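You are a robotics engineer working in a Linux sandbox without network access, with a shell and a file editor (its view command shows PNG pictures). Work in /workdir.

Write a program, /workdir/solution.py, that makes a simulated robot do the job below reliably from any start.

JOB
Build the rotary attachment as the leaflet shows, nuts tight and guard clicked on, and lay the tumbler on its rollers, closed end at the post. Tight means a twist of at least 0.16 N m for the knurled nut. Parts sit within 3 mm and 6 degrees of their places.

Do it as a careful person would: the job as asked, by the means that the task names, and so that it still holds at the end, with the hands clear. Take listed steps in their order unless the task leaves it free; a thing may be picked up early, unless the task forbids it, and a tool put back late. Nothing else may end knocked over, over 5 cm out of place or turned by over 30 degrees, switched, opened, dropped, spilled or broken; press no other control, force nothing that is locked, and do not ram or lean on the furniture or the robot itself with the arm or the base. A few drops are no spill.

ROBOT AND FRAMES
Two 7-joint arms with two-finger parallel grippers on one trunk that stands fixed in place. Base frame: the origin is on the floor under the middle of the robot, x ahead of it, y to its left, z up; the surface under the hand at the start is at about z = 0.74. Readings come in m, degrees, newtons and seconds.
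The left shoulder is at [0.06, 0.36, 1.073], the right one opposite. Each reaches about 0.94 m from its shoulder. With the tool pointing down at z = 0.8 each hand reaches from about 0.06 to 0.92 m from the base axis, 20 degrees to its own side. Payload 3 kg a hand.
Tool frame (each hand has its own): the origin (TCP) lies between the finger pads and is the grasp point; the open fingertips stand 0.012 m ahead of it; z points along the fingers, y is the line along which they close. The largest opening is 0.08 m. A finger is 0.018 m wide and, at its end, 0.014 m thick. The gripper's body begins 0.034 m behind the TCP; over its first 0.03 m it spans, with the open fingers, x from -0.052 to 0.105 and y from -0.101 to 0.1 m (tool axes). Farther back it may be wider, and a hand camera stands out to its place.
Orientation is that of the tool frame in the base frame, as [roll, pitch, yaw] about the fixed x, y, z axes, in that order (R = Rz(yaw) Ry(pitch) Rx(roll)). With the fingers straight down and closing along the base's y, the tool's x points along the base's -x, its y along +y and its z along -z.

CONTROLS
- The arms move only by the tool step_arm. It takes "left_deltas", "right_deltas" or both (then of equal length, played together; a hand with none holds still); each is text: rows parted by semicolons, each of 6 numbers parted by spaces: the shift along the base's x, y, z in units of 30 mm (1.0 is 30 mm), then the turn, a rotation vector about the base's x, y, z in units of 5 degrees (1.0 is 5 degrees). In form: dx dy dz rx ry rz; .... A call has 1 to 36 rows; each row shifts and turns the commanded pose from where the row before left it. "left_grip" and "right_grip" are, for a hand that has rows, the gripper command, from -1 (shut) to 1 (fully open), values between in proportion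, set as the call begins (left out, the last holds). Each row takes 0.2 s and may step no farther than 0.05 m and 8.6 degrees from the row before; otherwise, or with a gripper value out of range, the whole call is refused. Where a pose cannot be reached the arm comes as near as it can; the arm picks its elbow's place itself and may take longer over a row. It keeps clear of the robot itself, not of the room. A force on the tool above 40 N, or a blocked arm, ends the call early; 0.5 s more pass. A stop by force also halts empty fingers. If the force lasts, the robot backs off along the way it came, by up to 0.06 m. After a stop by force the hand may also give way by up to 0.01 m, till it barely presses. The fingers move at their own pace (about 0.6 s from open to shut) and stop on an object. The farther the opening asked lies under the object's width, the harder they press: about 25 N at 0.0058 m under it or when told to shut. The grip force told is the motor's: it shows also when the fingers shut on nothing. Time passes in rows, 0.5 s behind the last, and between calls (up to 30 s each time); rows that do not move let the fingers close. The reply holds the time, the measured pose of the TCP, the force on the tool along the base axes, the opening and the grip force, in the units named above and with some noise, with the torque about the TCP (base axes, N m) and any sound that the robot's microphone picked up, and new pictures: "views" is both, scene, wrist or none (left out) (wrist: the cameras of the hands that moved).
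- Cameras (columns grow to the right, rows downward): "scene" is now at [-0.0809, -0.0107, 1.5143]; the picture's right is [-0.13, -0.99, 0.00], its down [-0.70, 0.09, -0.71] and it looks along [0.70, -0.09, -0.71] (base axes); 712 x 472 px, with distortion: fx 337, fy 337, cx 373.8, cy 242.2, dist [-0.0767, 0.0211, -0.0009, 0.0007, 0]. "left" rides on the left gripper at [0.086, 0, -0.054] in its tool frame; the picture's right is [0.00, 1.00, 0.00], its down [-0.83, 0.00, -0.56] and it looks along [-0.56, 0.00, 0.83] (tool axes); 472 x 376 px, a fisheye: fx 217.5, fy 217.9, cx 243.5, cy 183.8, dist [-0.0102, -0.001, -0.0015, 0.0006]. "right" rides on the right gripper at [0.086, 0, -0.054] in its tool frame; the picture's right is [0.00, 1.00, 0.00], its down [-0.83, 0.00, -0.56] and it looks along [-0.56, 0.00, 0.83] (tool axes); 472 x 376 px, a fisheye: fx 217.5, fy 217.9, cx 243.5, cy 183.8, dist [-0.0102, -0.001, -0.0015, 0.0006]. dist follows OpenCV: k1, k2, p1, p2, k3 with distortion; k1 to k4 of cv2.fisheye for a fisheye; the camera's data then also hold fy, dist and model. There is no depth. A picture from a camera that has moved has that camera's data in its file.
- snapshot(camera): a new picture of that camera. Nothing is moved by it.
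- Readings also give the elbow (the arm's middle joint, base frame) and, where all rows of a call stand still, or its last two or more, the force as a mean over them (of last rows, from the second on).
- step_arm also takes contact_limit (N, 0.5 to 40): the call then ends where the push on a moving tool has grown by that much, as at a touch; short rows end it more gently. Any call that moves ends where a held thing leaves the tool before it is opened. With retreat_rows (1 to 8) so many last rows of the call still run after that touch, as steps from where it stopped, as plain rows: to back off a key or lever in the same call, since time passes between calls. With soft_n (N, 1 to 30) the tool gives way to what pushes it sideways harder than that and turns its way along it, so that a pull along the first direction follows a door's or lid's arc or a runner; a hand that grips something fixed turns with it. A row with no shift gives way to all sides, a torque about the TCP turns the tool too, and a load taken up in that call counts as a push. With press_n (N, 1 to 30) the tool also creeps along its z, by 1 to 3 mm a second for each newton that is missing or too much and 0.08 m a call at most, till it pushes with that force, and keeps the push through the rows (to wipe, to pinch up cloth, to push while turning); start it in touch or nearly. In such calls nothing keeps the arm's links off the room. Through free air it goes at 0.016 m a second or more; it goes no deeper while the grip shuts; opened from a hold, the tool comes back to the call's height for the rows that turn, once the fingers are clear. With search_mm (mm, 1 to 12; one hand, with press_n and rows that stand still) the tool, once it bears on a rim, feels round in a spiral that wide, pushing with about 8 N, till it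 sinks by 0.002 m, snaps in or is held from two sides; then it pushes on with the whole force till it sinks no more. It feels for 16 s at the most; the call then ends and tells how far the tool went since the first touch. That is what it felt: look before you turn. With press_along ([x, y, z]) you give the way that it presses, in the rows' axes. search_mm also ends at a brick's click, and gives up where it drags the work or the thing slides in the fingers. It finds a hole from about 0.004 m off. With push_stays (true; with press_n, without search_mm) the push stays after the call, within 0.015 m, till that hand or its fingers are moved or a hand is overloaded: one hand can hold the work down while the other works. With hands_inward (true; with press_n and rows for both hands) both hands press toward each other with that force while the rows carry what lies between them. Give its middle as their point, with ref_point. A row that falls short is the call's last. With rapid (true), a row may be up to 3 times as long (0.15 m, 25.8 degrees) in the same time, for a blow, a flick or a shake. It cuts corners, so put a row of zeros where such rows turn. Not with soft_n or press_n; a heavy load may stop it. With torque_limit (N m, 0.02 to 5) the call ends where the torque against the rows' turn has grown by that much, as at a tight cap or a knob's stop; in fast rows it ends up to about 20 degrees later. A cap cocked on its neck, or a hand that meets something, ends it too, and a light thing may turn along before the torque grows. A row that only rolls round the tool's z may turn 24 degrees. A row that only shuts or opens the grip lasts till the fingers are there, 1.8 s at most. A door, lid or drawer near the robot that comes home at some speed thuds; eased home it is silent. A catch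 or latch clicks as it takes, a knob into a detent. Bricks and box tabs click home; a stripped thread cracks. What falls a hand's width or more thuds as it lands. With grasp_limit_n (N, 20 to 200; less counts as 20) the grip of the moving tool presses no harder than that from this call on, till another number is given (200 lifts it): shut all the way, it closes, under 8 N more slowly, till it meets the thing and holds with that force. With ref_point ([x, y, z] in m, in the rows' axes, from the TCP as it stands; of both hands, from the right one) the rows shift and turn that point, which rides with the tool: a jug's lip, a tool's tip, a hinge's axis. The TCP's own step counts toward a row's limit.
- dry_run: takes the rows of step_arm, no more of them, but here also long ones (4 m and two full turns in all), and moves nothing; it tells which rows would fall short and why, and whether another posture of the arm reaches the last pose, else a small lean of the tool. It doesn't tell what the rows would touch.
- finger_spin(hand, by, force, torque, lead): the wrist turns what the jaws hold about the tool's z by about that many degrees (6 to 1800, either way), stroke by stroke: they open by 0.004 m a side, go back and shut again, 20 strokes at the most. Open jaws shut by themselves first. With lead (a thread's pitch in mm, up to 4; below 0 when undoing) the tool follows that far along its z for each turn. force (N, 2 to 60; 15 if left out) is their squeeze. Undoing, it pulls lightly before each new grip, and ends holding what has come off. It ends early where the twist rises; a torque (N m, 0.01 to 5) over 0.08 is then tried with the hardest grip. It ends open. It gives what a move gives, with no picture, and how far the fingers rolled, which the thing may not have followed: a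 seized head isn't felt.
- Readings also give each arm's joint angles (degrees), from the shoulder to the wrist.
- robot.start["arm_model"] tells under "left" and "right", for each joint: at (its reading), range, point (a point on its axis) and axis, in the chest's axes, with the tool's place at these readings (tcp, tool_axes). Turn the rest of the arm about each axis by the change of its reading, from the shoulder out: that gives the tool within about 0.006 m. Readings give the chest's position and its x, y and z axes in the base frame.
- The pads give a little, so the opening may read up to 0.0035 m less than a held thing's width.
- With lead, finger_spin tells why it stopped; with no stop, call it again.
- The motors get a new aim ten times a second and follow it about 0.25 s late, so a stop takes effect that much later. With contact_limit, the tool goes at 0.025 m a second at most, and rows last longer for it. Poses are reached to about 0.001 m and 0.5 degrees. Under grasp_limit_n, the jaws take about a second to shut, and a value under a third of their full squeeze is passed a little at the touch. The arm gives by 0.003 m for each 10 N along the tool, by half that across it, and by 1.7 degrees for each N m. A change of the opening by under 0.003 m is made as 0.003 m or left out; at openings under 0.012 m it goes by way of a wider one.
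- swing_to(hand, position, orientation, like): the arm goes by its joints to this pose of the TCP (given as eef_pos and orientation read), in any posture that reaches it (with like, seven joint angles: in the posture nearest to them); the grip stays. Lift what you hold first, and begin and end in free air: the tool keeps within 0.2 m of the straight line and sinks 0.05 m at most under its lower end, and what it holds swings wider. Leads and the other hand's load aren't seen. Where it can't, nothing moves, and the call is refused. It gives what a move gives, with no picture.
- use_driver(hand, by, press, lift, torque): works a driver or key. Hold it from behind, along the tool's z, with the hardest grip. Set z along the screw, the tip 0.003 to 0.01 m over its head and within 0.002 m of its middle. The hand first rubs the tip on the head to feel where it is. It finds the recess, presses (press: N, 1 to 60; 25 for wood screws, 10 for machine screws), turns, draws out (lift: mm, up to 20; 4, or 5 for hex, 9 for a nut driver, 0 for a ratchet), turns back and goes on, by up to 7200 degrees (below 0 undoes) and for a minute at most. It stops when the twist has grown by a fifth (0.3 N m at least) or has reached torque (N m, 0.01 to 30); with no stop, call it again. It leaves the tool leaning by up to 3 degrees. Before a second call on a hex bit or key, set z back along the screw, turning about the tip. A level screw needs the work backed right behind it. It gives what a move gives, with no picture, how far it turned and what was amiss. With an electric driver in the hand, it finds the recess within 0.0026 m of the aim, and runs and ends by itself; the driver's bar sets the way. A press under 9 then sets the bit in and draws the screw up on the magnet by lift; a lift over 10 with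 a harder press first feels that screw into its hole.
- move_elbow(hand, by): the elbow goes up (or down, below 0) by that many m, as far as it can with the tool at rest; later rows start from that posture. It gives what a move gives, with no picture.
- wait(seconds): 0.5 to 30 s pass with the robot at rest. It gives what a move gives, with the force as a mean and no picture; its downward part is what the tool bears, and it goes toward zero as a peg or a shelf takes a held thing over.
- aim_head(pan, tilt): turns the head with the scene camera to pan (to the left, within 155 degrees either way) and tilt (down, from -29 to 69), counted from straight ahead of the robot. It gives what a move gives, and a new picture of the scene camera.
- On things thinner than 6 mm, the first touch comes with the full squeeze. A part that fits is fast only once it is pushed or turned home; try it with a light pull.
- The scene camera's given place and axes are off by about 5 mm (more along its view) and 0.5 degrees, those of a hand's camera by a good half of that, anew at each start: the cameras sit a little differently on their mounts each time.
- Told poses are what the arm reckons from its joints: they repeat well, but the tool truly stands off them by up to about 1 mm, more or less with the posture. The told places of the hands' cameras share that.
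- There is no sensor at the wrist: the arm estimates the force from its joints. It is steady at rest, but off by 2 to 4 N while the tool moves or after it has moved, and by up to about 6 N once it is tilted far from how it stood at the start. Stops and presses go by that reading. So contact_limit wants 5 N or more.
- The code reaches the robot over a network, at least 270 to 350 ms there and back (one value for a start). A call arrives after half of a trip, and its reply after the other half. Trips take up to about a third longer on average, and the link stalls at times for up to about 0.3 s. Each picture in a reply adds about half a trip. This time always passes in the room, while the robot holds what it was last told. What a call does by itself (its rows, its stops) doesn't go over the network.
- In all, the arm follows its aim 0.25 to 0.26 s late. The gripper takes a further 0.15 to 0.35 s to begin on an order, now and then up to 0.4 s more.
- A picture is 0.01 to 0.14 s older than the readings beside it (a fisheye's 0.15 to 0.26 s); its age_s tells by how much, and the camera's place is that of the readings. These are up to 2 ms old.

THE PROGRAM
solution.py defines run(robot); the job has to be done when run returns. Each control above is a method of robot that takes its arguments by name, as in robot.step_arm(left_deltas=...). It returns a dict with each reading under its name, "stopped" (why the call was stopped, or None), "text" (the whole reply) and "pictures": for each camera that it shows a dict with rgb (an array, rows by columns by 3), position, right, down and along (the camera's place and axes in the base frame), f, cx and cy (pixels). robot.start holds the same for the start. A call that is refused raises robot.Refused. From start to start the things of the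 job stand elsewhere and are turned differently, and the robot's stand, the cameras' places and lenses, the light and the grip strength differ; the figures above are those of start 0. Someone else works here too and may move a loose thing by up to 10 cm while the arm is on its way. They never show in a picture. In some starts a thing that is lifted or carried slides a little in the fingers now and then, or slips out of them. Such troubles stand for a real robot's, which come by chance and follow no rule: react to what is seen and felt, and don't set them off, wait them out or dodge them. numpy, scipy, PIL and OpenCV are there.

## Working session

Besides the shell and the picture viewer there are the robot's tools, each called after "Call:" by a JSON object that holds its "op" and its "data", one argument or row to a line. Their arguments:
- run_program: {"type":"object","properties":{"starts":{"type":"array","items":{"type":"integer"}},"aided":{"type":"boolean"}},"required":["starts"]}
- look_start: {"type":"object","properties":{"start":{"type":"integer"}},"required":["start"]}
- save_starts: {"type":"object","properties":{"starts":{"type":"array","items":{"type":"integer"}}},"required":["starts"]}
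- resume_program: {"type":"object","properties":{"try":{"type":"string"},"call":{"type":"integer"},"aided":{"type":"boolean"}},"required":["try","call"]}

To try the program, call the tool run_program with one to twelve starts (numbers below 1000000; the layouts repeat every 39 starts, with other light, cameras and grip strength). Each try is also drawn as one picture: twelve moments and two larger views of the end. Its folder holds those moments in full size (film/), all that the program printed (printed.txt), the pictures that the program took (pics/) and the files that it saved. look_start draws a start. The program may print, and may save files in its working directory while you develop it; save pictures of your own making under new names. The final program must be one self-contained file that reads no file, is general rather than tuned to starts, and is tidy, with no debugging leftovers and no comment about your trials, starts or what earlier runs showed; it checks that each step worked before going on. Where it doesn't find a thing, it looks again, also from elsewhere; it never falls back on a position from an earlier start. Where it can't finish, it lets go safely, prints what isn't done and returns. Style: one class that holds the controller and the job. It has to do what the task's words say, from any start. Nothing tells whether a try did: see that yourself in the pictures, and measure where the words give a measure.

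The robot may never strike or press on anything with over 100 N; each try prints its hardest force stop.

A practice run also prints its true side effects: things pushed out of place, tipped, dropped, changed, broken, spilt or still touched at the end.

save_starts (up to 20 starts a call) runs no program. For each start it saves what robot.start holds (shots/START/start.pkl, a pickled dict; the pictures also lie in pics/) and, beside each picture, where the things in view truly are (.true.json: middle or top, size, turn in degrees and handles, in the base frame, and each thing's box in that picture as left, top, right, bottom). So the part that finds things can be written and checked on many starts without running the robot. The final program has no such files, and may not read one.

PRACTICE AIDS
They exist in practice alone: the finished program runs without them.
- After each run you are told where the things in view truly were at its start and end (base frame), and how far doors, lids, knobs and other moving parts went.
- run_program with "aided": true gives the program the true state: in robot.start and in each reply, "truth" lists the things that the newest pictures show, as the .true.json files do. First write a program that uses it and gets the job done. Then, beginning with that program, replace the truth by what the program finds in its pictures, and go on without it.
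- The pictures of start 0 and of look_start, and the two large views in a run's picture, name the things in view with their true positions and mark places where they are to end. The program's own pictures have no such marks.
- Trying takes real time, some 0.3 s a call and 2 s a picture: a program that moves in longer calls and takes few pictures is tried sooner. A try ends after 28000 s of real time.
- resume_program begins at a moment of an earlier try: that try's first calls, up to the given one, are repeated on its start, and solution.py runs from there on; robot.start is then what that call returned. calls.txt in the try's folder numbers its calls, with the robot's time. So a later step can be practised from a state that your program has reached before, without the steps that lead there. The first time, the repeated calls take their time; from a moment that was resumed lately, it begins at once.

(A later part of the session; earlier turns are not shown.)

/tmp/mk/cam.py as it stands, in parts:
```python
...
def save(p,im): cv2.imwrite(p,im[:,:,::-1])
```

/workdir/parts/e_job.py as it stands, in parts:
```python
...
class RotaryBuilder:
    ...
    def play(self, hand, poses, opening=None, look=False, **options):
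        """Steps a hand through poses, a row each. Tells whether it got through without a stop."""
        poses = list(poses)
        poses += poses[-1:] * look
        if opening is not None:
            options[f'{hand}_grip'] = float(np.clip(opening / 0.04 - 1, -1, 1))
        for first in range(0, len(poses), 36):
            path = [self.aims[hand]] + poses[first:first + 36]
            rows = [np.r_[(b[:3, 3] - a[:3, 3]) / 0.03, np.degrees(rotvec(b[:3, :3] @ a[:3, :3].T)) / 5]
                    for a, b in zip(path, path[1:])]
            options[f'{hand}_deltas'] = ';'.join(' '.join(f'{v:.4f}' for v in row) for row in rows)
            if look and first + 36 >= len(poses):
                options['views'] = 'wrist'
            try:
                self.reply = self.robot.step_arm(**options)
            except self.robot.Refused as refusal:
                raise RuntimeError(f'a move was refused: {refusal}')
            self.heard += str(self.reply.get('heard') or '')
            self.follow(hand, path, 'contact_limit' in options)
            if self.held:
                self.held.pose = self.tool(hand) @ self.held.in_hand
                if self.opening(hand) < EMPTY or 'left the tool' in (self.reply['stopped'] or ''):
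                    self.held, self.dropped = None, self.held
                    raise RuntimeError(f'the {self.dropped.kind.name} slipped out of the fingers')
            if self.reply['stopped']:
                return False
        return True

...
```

View /workdir/dev/m.png

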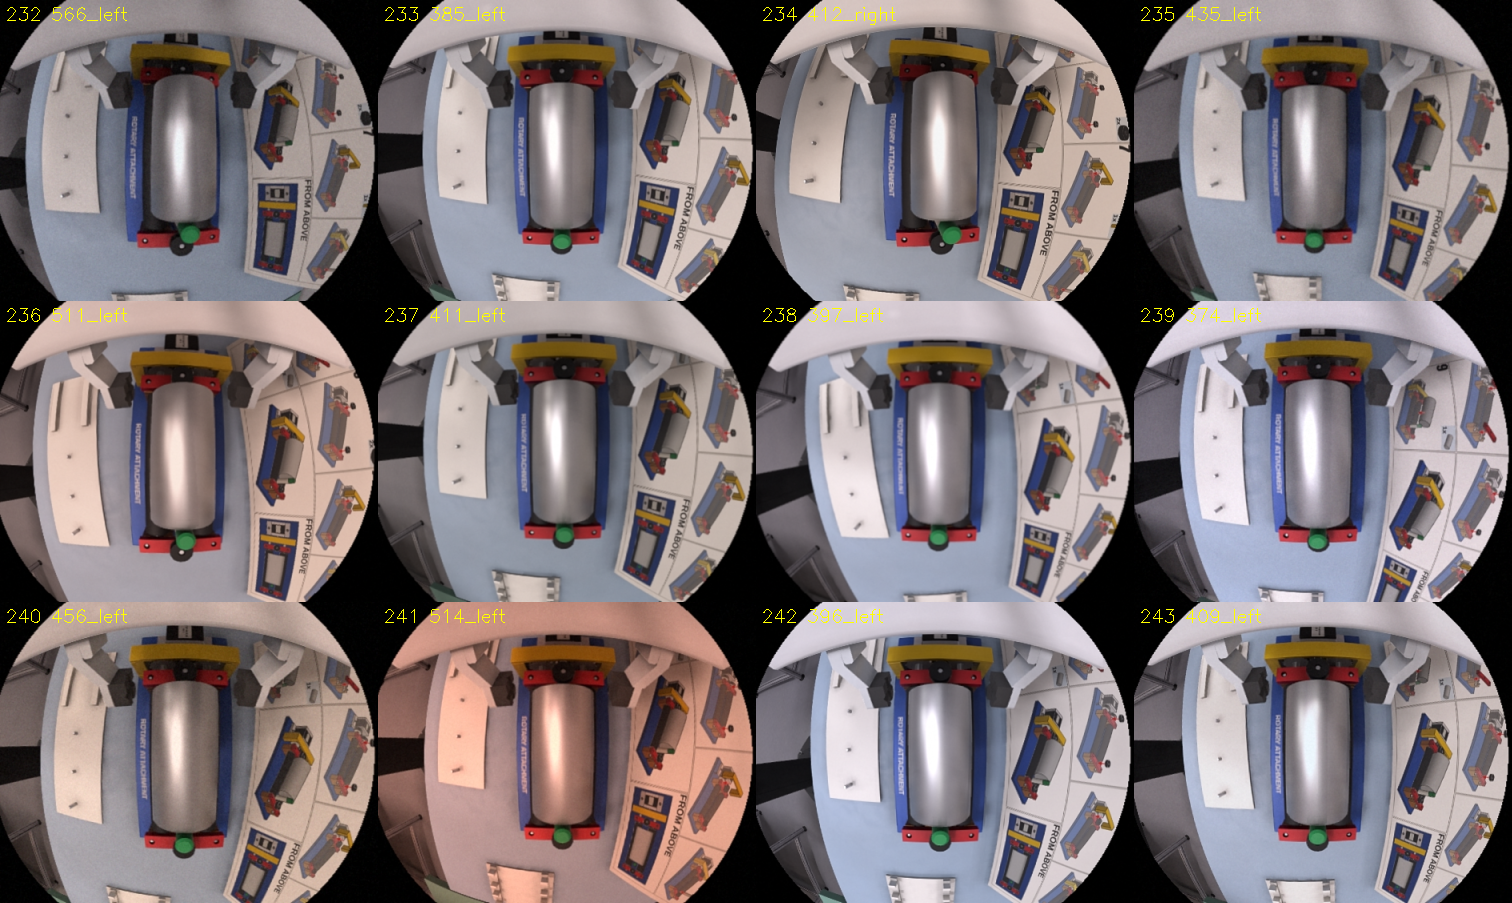

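```bash
cd /workdir; cp -r parts dev/parts_032; cat runs/029_start211/printed.txt | cut -c1-110 | head -20; cat runs/029_start211/calls.txt | sed -n '58,100p' | tr '\n' ';' | sed 's/step_arm//g'; echo; grep -n "^AREA\|^MAP_" parts/*.py; grep -n "^def rate" -A22 parts/d_plan.py; grep -n "^def grasps_of" -A24 parts/d_plan.py; grep -n "^def grasp_costs" -A26 parts/d_plan.py; grep -n "def survey" -A22 parts/e_job.py
```

```text
  70.3 s  bearing block: done
  93.2 s  bearing block: done
 374.6 s  bearing block: done
 423.1 s  bearing block: done
 445.4 s  the motor slipped out of the fingers
 582.5 s  no hand had room for the motor
 599.5 s  no hand had room for the motor
 613.2 s  no hand had room for the motor
 626.9 s  no hand had room for the motor
 643.3 s  no hand had room for the motor
 657.1 s  no hand had room for the motor
 672.0 s  no hand had room for the motor
 687.4 s  no hand had room for the motor
 702.3 s  no hand had room for the motor
 717.2 s  no hand had room for the motor
 725.3 s  Not done: motor not in place, roller not in place, roller not in place, keeper bar not in place, kee
58 260.9 s ;59 262.9 s ;60 290.9 s ;61 292.4 s ;62 295.0 s ;63 296.3 s ;64 299.2 s ;65 301.1 s ;66 302.7 s ;67 304.8 s ;68 327.7 s ;69 332.5 s ;70 334.0 s ;71 336.7 s ;72 338.8 s ;73 346.9 s ;74 348.7 s ;75 350.4 s ;76 352.5 s ;77 356.1 s ;78 357.6 s ;79 360.3 s ;80 361.8 s ;81 365.6 s ;82 367.6 s ;83 370.8 s ;84 372.6 s ;85 374.6 s ;86 386.0 s ;87 387.5 s move_elbow;88 388.5 s ;89 394.0 s ;90 395.5 s ;91 398.1 s ;92 400.0 s ;93 406.5 s ;94 408.4 s move_elbow;95 409.6 s ;96 411.3 s ;97 412.9 s move_elbow;98 414.2 s ;99 415.9 s ;100 419.2 s ;
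parts/d_plan.py:6:AREA = ((0.42, 1.04), (-0.54, 0.58))
parts/d_plan.py:7:MAP_CORNER, MAP_SIZE = np.array([0.3, -0.7]), (850, 1450)
250:def rate(hand, tools, opening, ground):
251-    """A cost for each tool pose; infinite where the arm cannot take it or the hand would touch something."""
252-    if len(tools) > 20000:
253-        return np.concatenate([rate(hand, tools[rows], opening, ground) for rows in batches(len(tools), 20000)])
254-    (wrist, stretch, roll), lean = posture(hand, tools), lean_of(tools)
255-    able = (stretch < REACH + 4 * MM * ground.slack) & (stretch > 0.3) & (np.abs(roll + 45) < 153 + 6 * ground.slack)
256-    able &= (lean < 68 + 6 * ground.slack) & (headroom(ground.far, wrist) > WRIST_RADIUS)
257-    cost = np.where(able, (lean / 30) ** 2 + (np.maximum(stretch - 0.68, 0) / 0.02) ** 2 + ((roll + 40) / 190) ** 4, np.inf)
258-    cost += (np.maximum(-10 - bend_of(hand, tools, wrist[:, 0]), 0) / 9) ** 2
259-    for rows in np.array_split(np.nonzero(able)[0], able.sum() // 300 + 1):
260-        cost[rows] += crowding(tools[rows], opening, ground)
261-    return cost
262-
263-
264-def grasps_of(kind):
265-    """The ways to hold a kind of thing: tool poses in its frame, with the widths and costs."""
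266-    if not hasattr(kind, 'grasps'):
267-        pad = np.array([(x, 0, z) for x in range(-7, 8, 2) for z in range(-4, 11, 2)]) * MM
268-        found, bulk = [], [solid for solid in kind.shape if solid.half.min() > 0.5 * MM]
269-        for (point, axis, width, cost), sign in itertools.product(kind.pinches, (1,) if len(kind.turns) > 1 else SIDES):
270-            tips, body = hand_points(width + 6)
271-            body = body[body[:, 2] > -0.09]
272-            for lean, back in itertools.product(np.arange(-180, 180, 7.5), (0, 3, 6, 9)):
264:def grasps_of(kind):
265-    """The ways to hold a kind of thing: tool poses in its frame, with the widths and costs."""
266-    if not hasattr(kind, 'grasps'):
267-        pad = np.array([(x, 0, z) for x in range(-7, 8, 2) for z in range(-4, 11, 2)]) * MM
268-        found, bulk = [], [solid for solid in kind.shape if solid.half.min() > 0.5 * MM]
269-        for (point, axis, width, cost), sign in itertools.product(kind.pinches, (1,) if len(kind.turns) > 1 else SIDES):
270-            tips, body = hand_points(width + 6)
271-            body = body[body[:, 2] > -0.09]
272-            for lean, back in itertools.product(np.arange(-180, 180, 7.5), (0, 3, 6, 9)):
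273-                along = rot(axis, lean) @ -(X if axis[2] else Z)
274-                tool = frame(np.array(point) * MM - (PAD_CENTRE + back * MM) * along,
275-                             np.array([np.cross(sign * axis, along), sign * axis, along]).T)
276-                touch = (gap(bulk, carry(tool, pad + width * MM / 2 * Y)) < 0.5 * MM).mean()
277-                rooms = (gap(bulk, carry(tool, points)).min() > room * MM for points, room in ((tips, 1.5), (body, 3)))
278-                if touch > 0.14 and all(rooms):
279-                    found.append((tool, width * MM, cost + back / 8 + (0.12 / touch) ** 2))
280-        kind.grasps = Record(**dict(zip(('tool', 'width', 'cost'), map(np.array, zip(*found)))))
281-    return kind.grasps
282-
283-
284-def rough_grips(hand, thing, ground, count=10):
285-    """The best ways to get the pads round a thing, square to its faces or not: (cost, tool pose, width)."""
286-    kind, points = thing.kind, carry(thing.pose, thing.kind.skin).astype(np.float32)
287-    turns = [pointing(yaw, lean) @ rot(X, roll) for yaw in range(0, 360, 15) for lean in range(-60, 61, 15)
288-             for roll in (0, 15, -15, 30, -30)]
431:def grasp_costs(hand, kind, poses, spare, ground, known=0, **options):
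432-    """Costs and tool poses of all the grasps of a kind on a thing in some poses."""
433-    grasps = grasps_of(kind)
434-    return holds(hand, kind, poses, grasps.tool, grasps.width, spare, ground, known, **options)
435-
436-
437-def turning_cost(kind, pose):
438-    """What it costs to put a thing in straight from a pose: all but the long round ones are stood upright first."""
439-    return 2 * HOP_COST * (angle(pose[2, :3], Z) > 12 and (kind is NUT or not kind.round))
440-
441-
442-def stopovers(kind, ups, finals, ground, allowed, dislike, hops=1, most=np.inf):
443-    """Where a thing can be set down on its way: for each side that may point up, the best spots and their costs.
444-
445-    The costs cover all that is left to do, in up to so many hops; finals tells for each hand what each
446-    grasp costs at the goal.
447-    """
448-    sides = [Record(spots=np.array(spots), rest=np.inf,
449-                    toll=HOP_COST + 3 * (up is not kind.rests[0]) + dislike(np.array(spots)[:, :3, 3]))
450-             for up in ups if (spots := free_spots(kind, up, ground, allowed, dislike))]
451-    onward, stops = finals, []
452-    for hop in range(hops):
453-        if hop:
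454-            onward = {hand: np.min([(grasp_costs(hand, kind, spots, PUT_SPARE, ground, ease=True)[0] + costs[:, None]).min(0)
455-                                    for spots, costs in stops], 0) for hand in HANDS}
456-        stops = []
457-        for side in sides:
323:    def survey(self):
324-        """Finds the base and maps the table around it."""
325-        views = [self.view(hand) for hand in HANDS]
326-        further = [(hand, np.array([x, 0.15 * side, TABLE])) for x in (0.75, 0.6, 0.9) for hand, side in HANDS.items()]
327-        while not self.find_base(views):
328-            if not further:
329-                raise RuntimeError('the base was not found')
330-            views += filter(None, [self.look_at(*further.pop(0), 0, 0.4)])
331-        self.map_table(self.tour())
332-        return True
333-
334-    def tour(self):
335-        """Views of the table from all sides of the base."""
336-        stations = {'right': (((-0.02, -0.30), 0), ((-0.02, -0.12), 80), ((-0.12, -0.12), 40), ((-0.04, -0.05), -15)),
337-                    'left': (((0.04, 0.30), 0), ((-0.12, 0.30), 20), ((-0.10, 0.10), -85), ((-0.03, 0.08), 0))}
338-        return [view for hand in sorted(stations, key=lambda hand: hand != self.working) for offset, yaw in stations[hand]
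339-                if (view := self.look_at(hand, self.base.pose[:3, 3] + (*offset, 0), yaw))]
340-
341-    def find_base(self, views):
342-        ways = [thing_of(BASE, guess @ frame(turn=rot(Z, flip)))
343-                for guess in itertools.islice(scan(BASE, Z, views, [], AREA), 1) for flip in (0, 180)]
344-        for way in ways:
345-            fit([way], views, [], [RESTING], spans=(12, 8, 5, 3))
```

```bash
cd /workdir && cmp solution.py dev/final_032.py && echo same && python -m py_compile solution.py && echo compiles && wc -l solution.py && ls runs | tail -14 && ls runs/032_start232 && grep -nE "open\(|np\.save|imwrite|pickle|truth|\.json" solution.py; grep -nE "#" solution.py | grep -iE "start [0-9]|run [0-9]|trial|earlier|debug" 
```

```text
same
compiles
2387 solution.py
031_start228
031_start231
032_start232
032_start233
032_start234
032_start235
032_start236
032_start237
032_start238
032_start239
032_start240
032_start241
032_start242
032_start243
calls.txt
film
film.png
pics
printed.txt
solution.py
```

```bash
cd /workdir && ls runs/032_start238/film runs/032_start238/pics | tail -30 && for s in 232 233 234 235 236 237 238 239 240 241 242 243; do cmp runs/032_start$s/solution.py solution.py && echo -n "$s same: " && tail -2 runs/032_start$s/printed.txt | tr '\n' '|' && echo; done
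```

```text
362_left.json
362_left.png
363_left.json
363_left.png
364_left.json
364_left.png
371_left.json
371_left.png
372_left.json
372_left.png
376_left.json
376_left.png
377_left.json
377_left.png
381_left.json
381_left.png
382_left.json
382_left.png
383_left.json
383_left.png
384_left.json
384_left.png
386_left.json
386_left.png
391_left.json
391_left.png
392_left.json
392_left.png
397_left.json
397_left.png
232 same: 1392.0 s  tumbler: done|1399.6 s  The attachment is built and the tumbler lies on its rollers.|
233 same:  920.4 s  tumbler: done| 928.2 s  The attachment is built and the tumbler lies on its rollers.|
234 same:  979.7 s  tumbler: done| 994.5 s  The attachment is built and the tumbler lies on its rollers.|
235 same: 1051.3 s  tumbler: done|1056.4 s  The attachment is built and the tumbler lies on its rollers.|
236 same: 1493.0 s  tumbler: done|1498.0 s  The attachment is built and the tumbler lies on its rollers.|
237 same: 1019.2 s  tumbler: done|1033.2 s  The attachment is built and the tumbler lies on its rollers.|
238 same:  935.4 s  tumbler: done| 940.0 s  The attachment is built and the tumbler lies on its rollers.|
239 same:  855.6 s  tumbler: done| 863.0 s  The attachment is built and the tumbler lies on its rollers.|
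240 same: 1044.3 s  tumbler: done|1049.3 s  The attachment is built and the tumbler lies on its rollers.|
241 same: 1318.6 s  tumbler: done|1324.6 s  The attachment is built and the tumbler lies on its rollers.|
242 same:  940.7 s  tumbler: done| 946.6 s  The attachment is built and the tumbler lies on its rollers.|
243 same:  990.5 s  tumbler: done| 995.4 s  The attachment is built and the tumbler lies on its rollers.|
```

View /workdir/runs/032_start238/film.png

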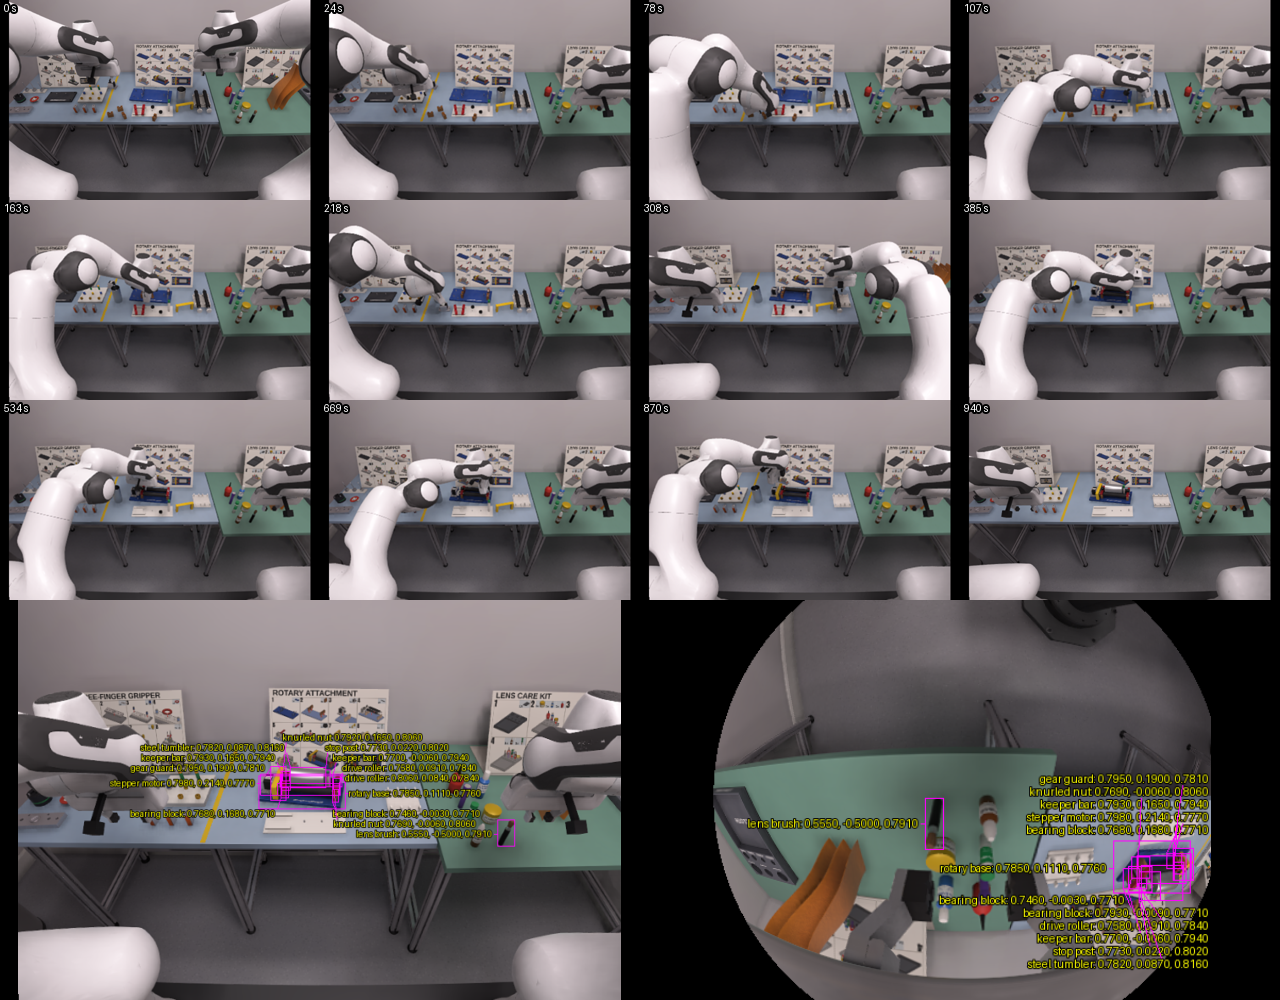

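```bash
cd /workdir && ls runs/032_start238/film && tail -25 runs/032_start238/calls.txt | cut -c1-170 && tail -14 runs/032_start238/printed.txt && grep -n "def .*tumbler\|closed\|open end\|mouth" solution.py | head -40
```

```text
00_0s.png
01_24s.png
02_78s.png
03_107s.png
04_163s.png
05_218s.png
06_308s.png
07_385s.png
08_534s.png
09_669s.png
10_870s.png
11_940s.png
324 877.0 s step_arm
325 879.5 s step_arm
326 881.0 s step_arm
327 884.7 s step_arm
328 887.4 s step_arm
329 890.3 s step_arm
330 892.4 s step_arm
331 894.2 s step_arm
332 896.2 s step_arm
333 898.1 s step_arm
334 902.8 s step_arm
335 908.0 s step_arm
336 909.9 s move_elbow
337 911.1 s step_arm
338 912.6 s step_arm
339 916.5 s step_arm
340 918.5 s step_arm
341 924.1 s step_arm
342 926.3 s step_arm
343 928.3 s step_arm
344 929.7 s step_arm
345 931.0 s step_arm
346 933.3 s step_arm
347 935.4 s step_arm
348 940.0 s step_arm
 143.7 s  bearing block: done
 180.2 s  bearing block: done
 248.8 s  motor: done
 295.6 s  roller: done
 341.8 s  roller: done
 357.6 s  the keeper bar is held up 10 mm above its place
 368.6 s  keeper bar: done
 397.4 s  keeper bar: done
 564.4 s  knurled nut: done
 819.4 s  knurled nut: done
 871.6 s  gear guard: done
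 902.8 s  stop post: done
 935.4 s  tumbler: done
 940.0 s  The attachment is built and the tumbler lies on its rollers.
```

```bash
cd /workdir && grep -n -i "tumbler" solution.py | head -50; cat > dev/end_view.py <<'EOF'
import glob, numpy as np
from PIL import Image, ImageDraw
tiles=[]
for s in range(232,244):
    f=sorted(glob.glob(f'runs/032_start{s}/film/11_*.png'))[0]
    im=Image.open(f).convert('RGB'); a=np.asarray(im).astype(int)
    # the blue base marks where to crop
    m=(a[...,2]-a[...,0]>45)&(a[...,2]-a[...,1]>30)&(a[...,0]<70)
    ys,xs=np.nonzero(m)
    import scipy.ndimage as nd
    d=nd.uniform_filter(m.astype(float),(25,70)); cy,cx=np.unravel_index(d.argmax(),d.shape)
    t=im.crop((cx-70,cy-62,cx+70,cy+28)).resize((420,270),Image.LANCZOS)
    ImageDraw.Draw(t).text((4,4),str(s),fill=(255,255,0)); tiles.append(t)
M=Image.new('RGB',(420*3,270*4))
for i,t in enumerate(tiles): M.paste(t,(420*(i%3),270*(i//3)))
M.save('dev/end_view_032.png'); print(im.size)
EOF
python dev/end_view.py
```

```text
1:"""Builds the rotary attachment in the leaflet's order and lays the tumbler on its rollers.
313:TUMBLER = kind_of('tumbler', 'black mirror', [rod('mirror', 56.4, 0, 0, (0, 112)), rod('black', 53.2, 0, 0, (112, 112.1))],
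316:ORDER = (BLOCK, MOTOR, ROLLER, BAR, NUT, GUARD, POST, TUMBLER)
765:    telling = votes[..., -1] + votes[..., -1 if kind is TUMBLER else stuffs.index(kind.stuffs[0])]
1177:    most = 12 if kind is TUMBLER else 47 if ease else 35 if slack else 8
1730:        for kind in (TRAY, ROLLER, TUMBLER, MOTOR, GUARD, BAR, POST, BLOCK, NUT):
2134:            if kind is TUMBLER:
2150:            if short < leeway * MM or radius is None or self.held.kind is TUMBLER:
2375:        self.note('Not done: ' + ', '.join(left) if left else 'The attachment is built and the tumbler lies on its rollers.')
(640, 400)
```

View /workdir/dev/end_view_032.png

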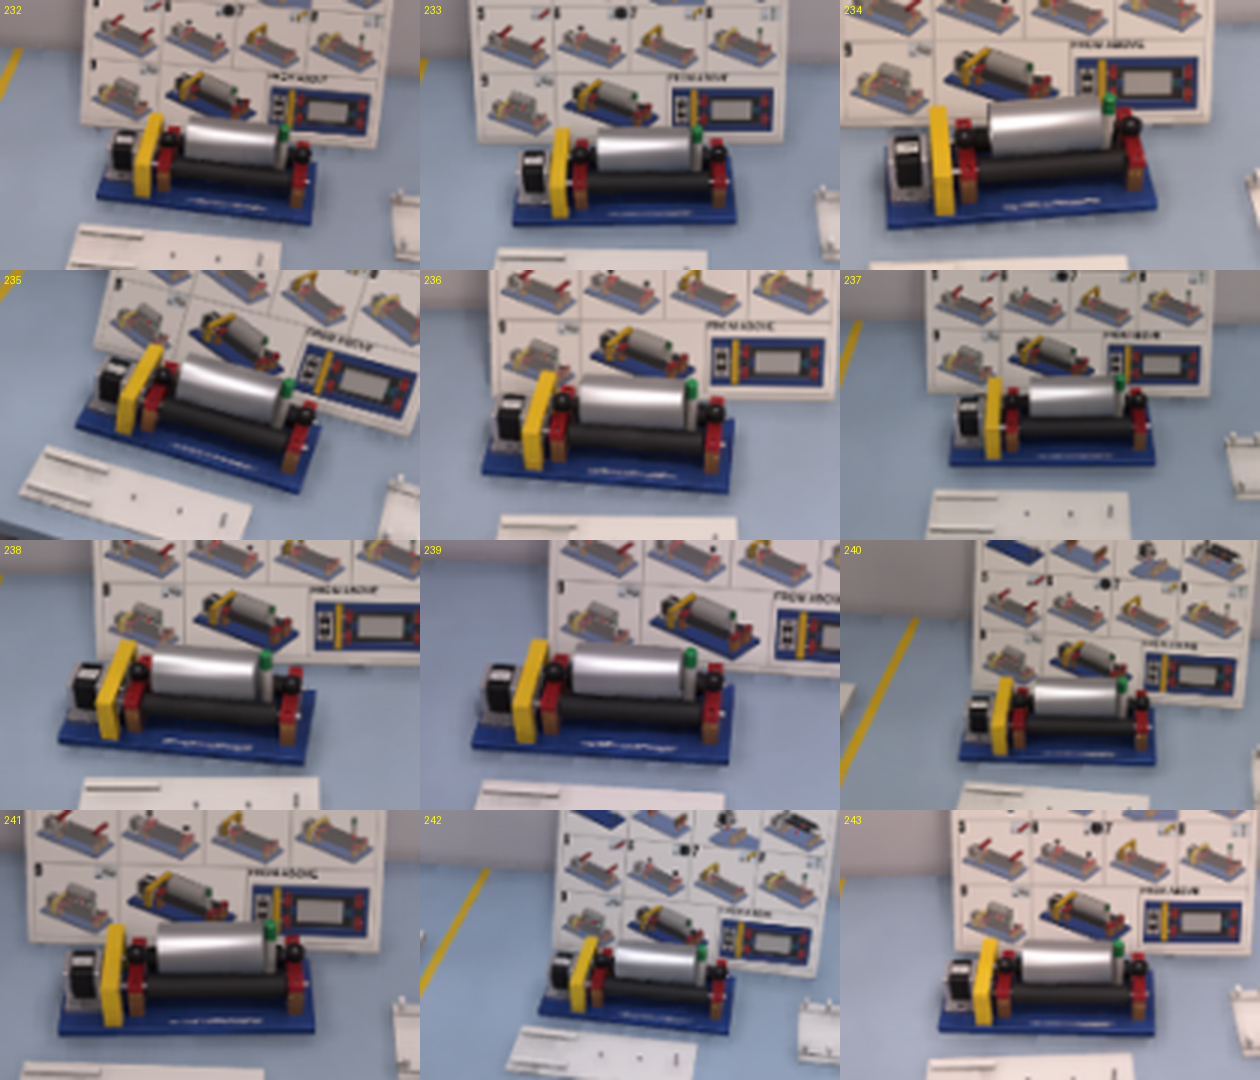

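```bash
cd /workdir && sed -n 310,316p solution.py && cat > dev/end_view2.py <<'EOF'
import glob, sys, json, numpy as np
from PIL import Image, ImageDraw
starts=[int(a) for a in sys.argv[2:]]
n=5
M=Image.new('RGB',(283*n,226*len(starts)))
for r,s in enumerate(starts):
    fs=sorted(glob.glob(f'runs/032_start{s}/pics/*.png'),key=lambda f:int(f.split('/')[-1].split('_')[0]))[-n:]
    for c,f in enumerate(fs):
        t=Image.open(f).convert('RGB').resize((283,226),Image.LANCZOS)
        ImageDraw.Draw(t).text((4,4),f"{s} {f.split('/')[-1]}",fill=(255,255,0)); M.paste(t,(283*c,226*r))
M.save(sys.argv[1])
EOF
python dev/end_view2.py dev/end_view2_a.png 232 233 234 235
```

```text
POST = kind_of('stop post', 'green white', [rod('white', 13.6, 0, 0, (0, 76.4)), rod('green', 13.6, 0, 0, (76.4, 94.6))],
               rests=(Z, X), pinches=[((0, 0, z), Y, 14, cost) for z, cost in ((84, 0), (62, 0.5), (36, 3), (10, 4))],
               seats=[seat(90.5, 0, 0)])
TUMBLER = kind_of('tumbler', 'black mirror', [rod('mirror', 56.4, 0, 0, (0, 112)), rod('black', 53.2, 0, 0, (112, 112.1))],
                  rests=(Z, X), twins=[(X, 180)], pinches=[((0, 0, z), Y, 56, (z - 56) / 40) for z in (56, 75, 85, 92, 99)],
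                  seats=[seat(82.5, 0, 63.2, LYING.T)], entry=(-7, 0, 0))
ORDER = (BLOCK, MOTOR, ROLLER, BAR, NUT, GUARD, POST, TUMBLER)
```

View /workdir/dev/end_view2_a.png

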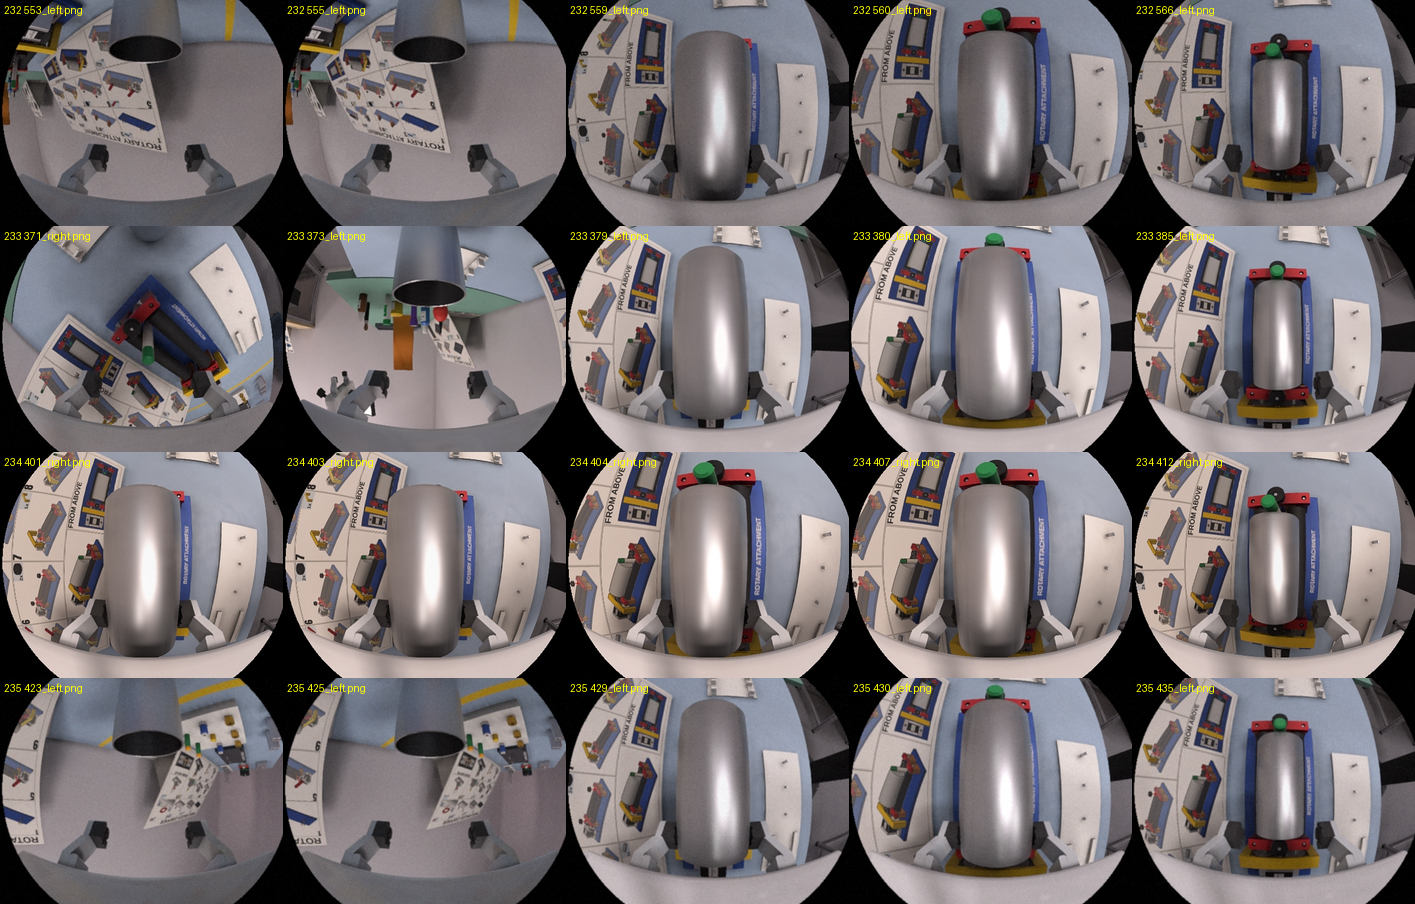

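```bash
cd /workdir && sed -i 's/^n=5/n=7/; s/283/200/g; s/226/160/g' dev/end_view2.py && python dev/end_view2.py dev/end_view2_b.png 234 236 237 238 239 240 241 242 243
```

```text
(no output)
```

View /workdir/dev/end_view2_b.png

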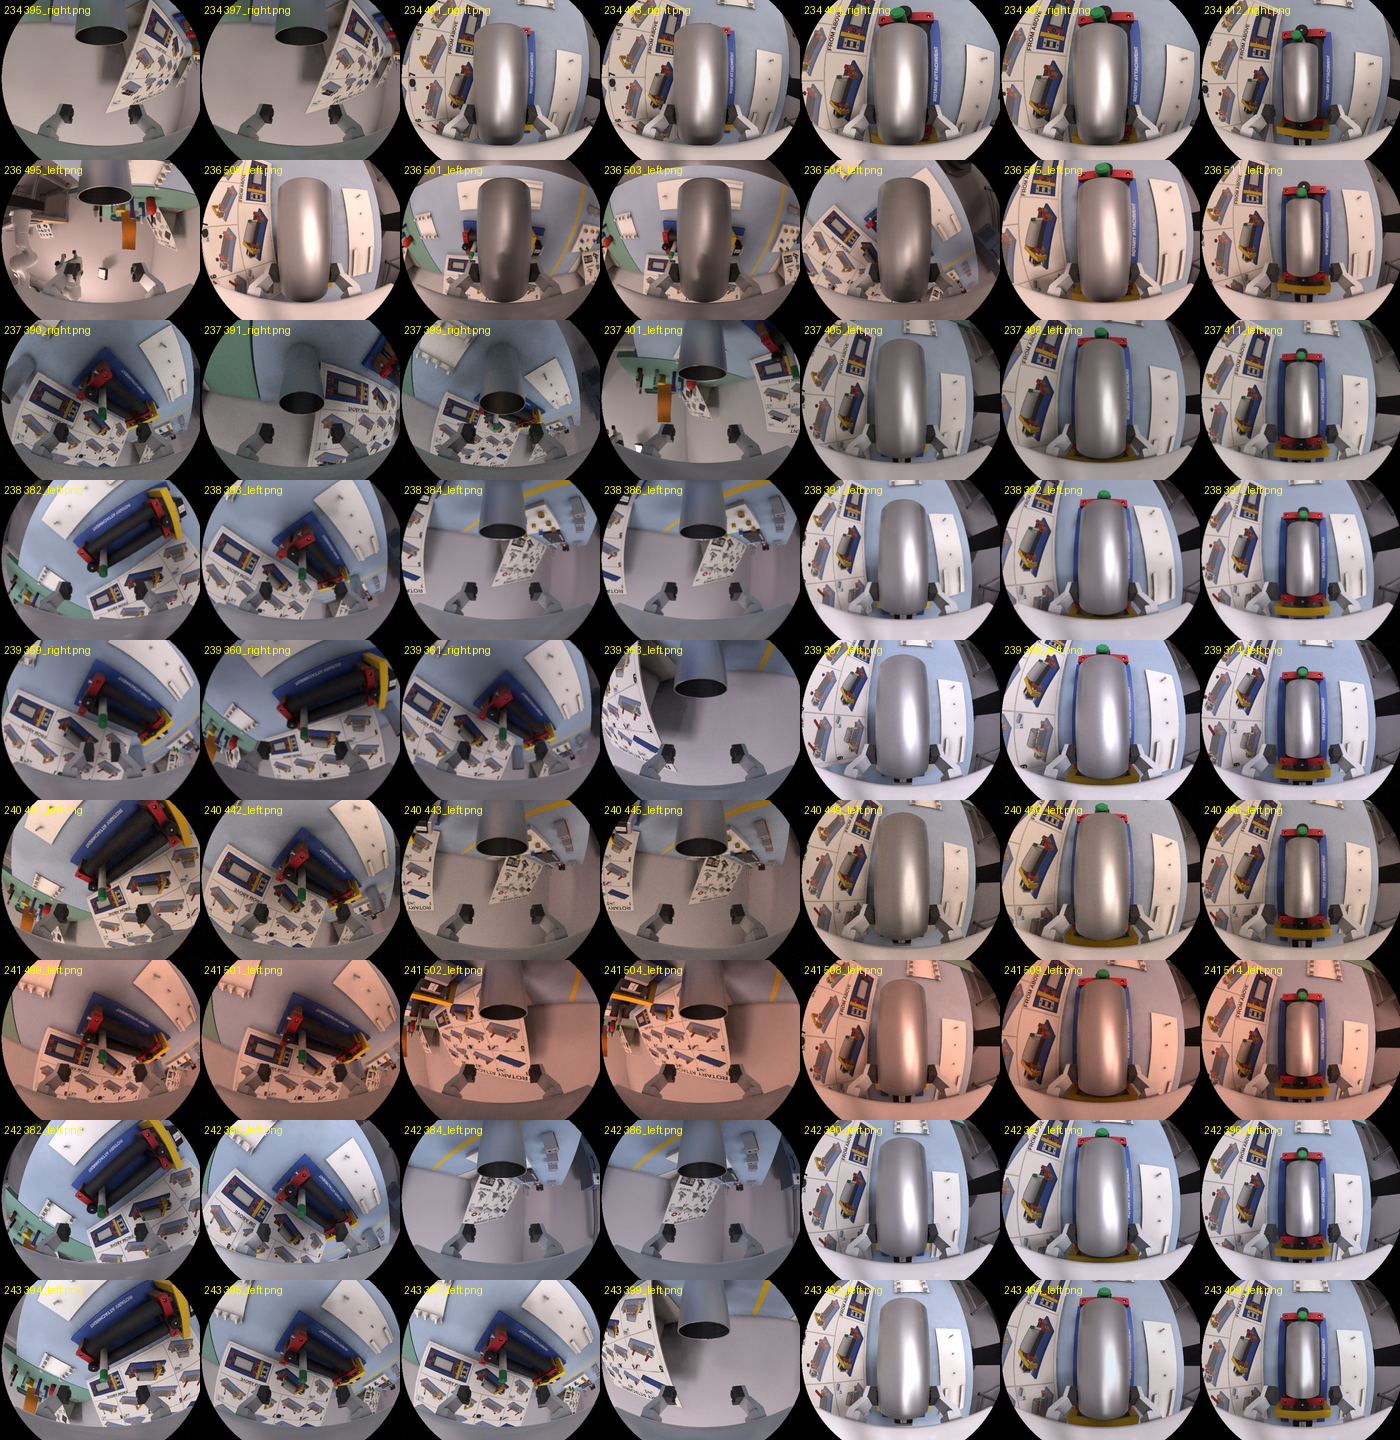

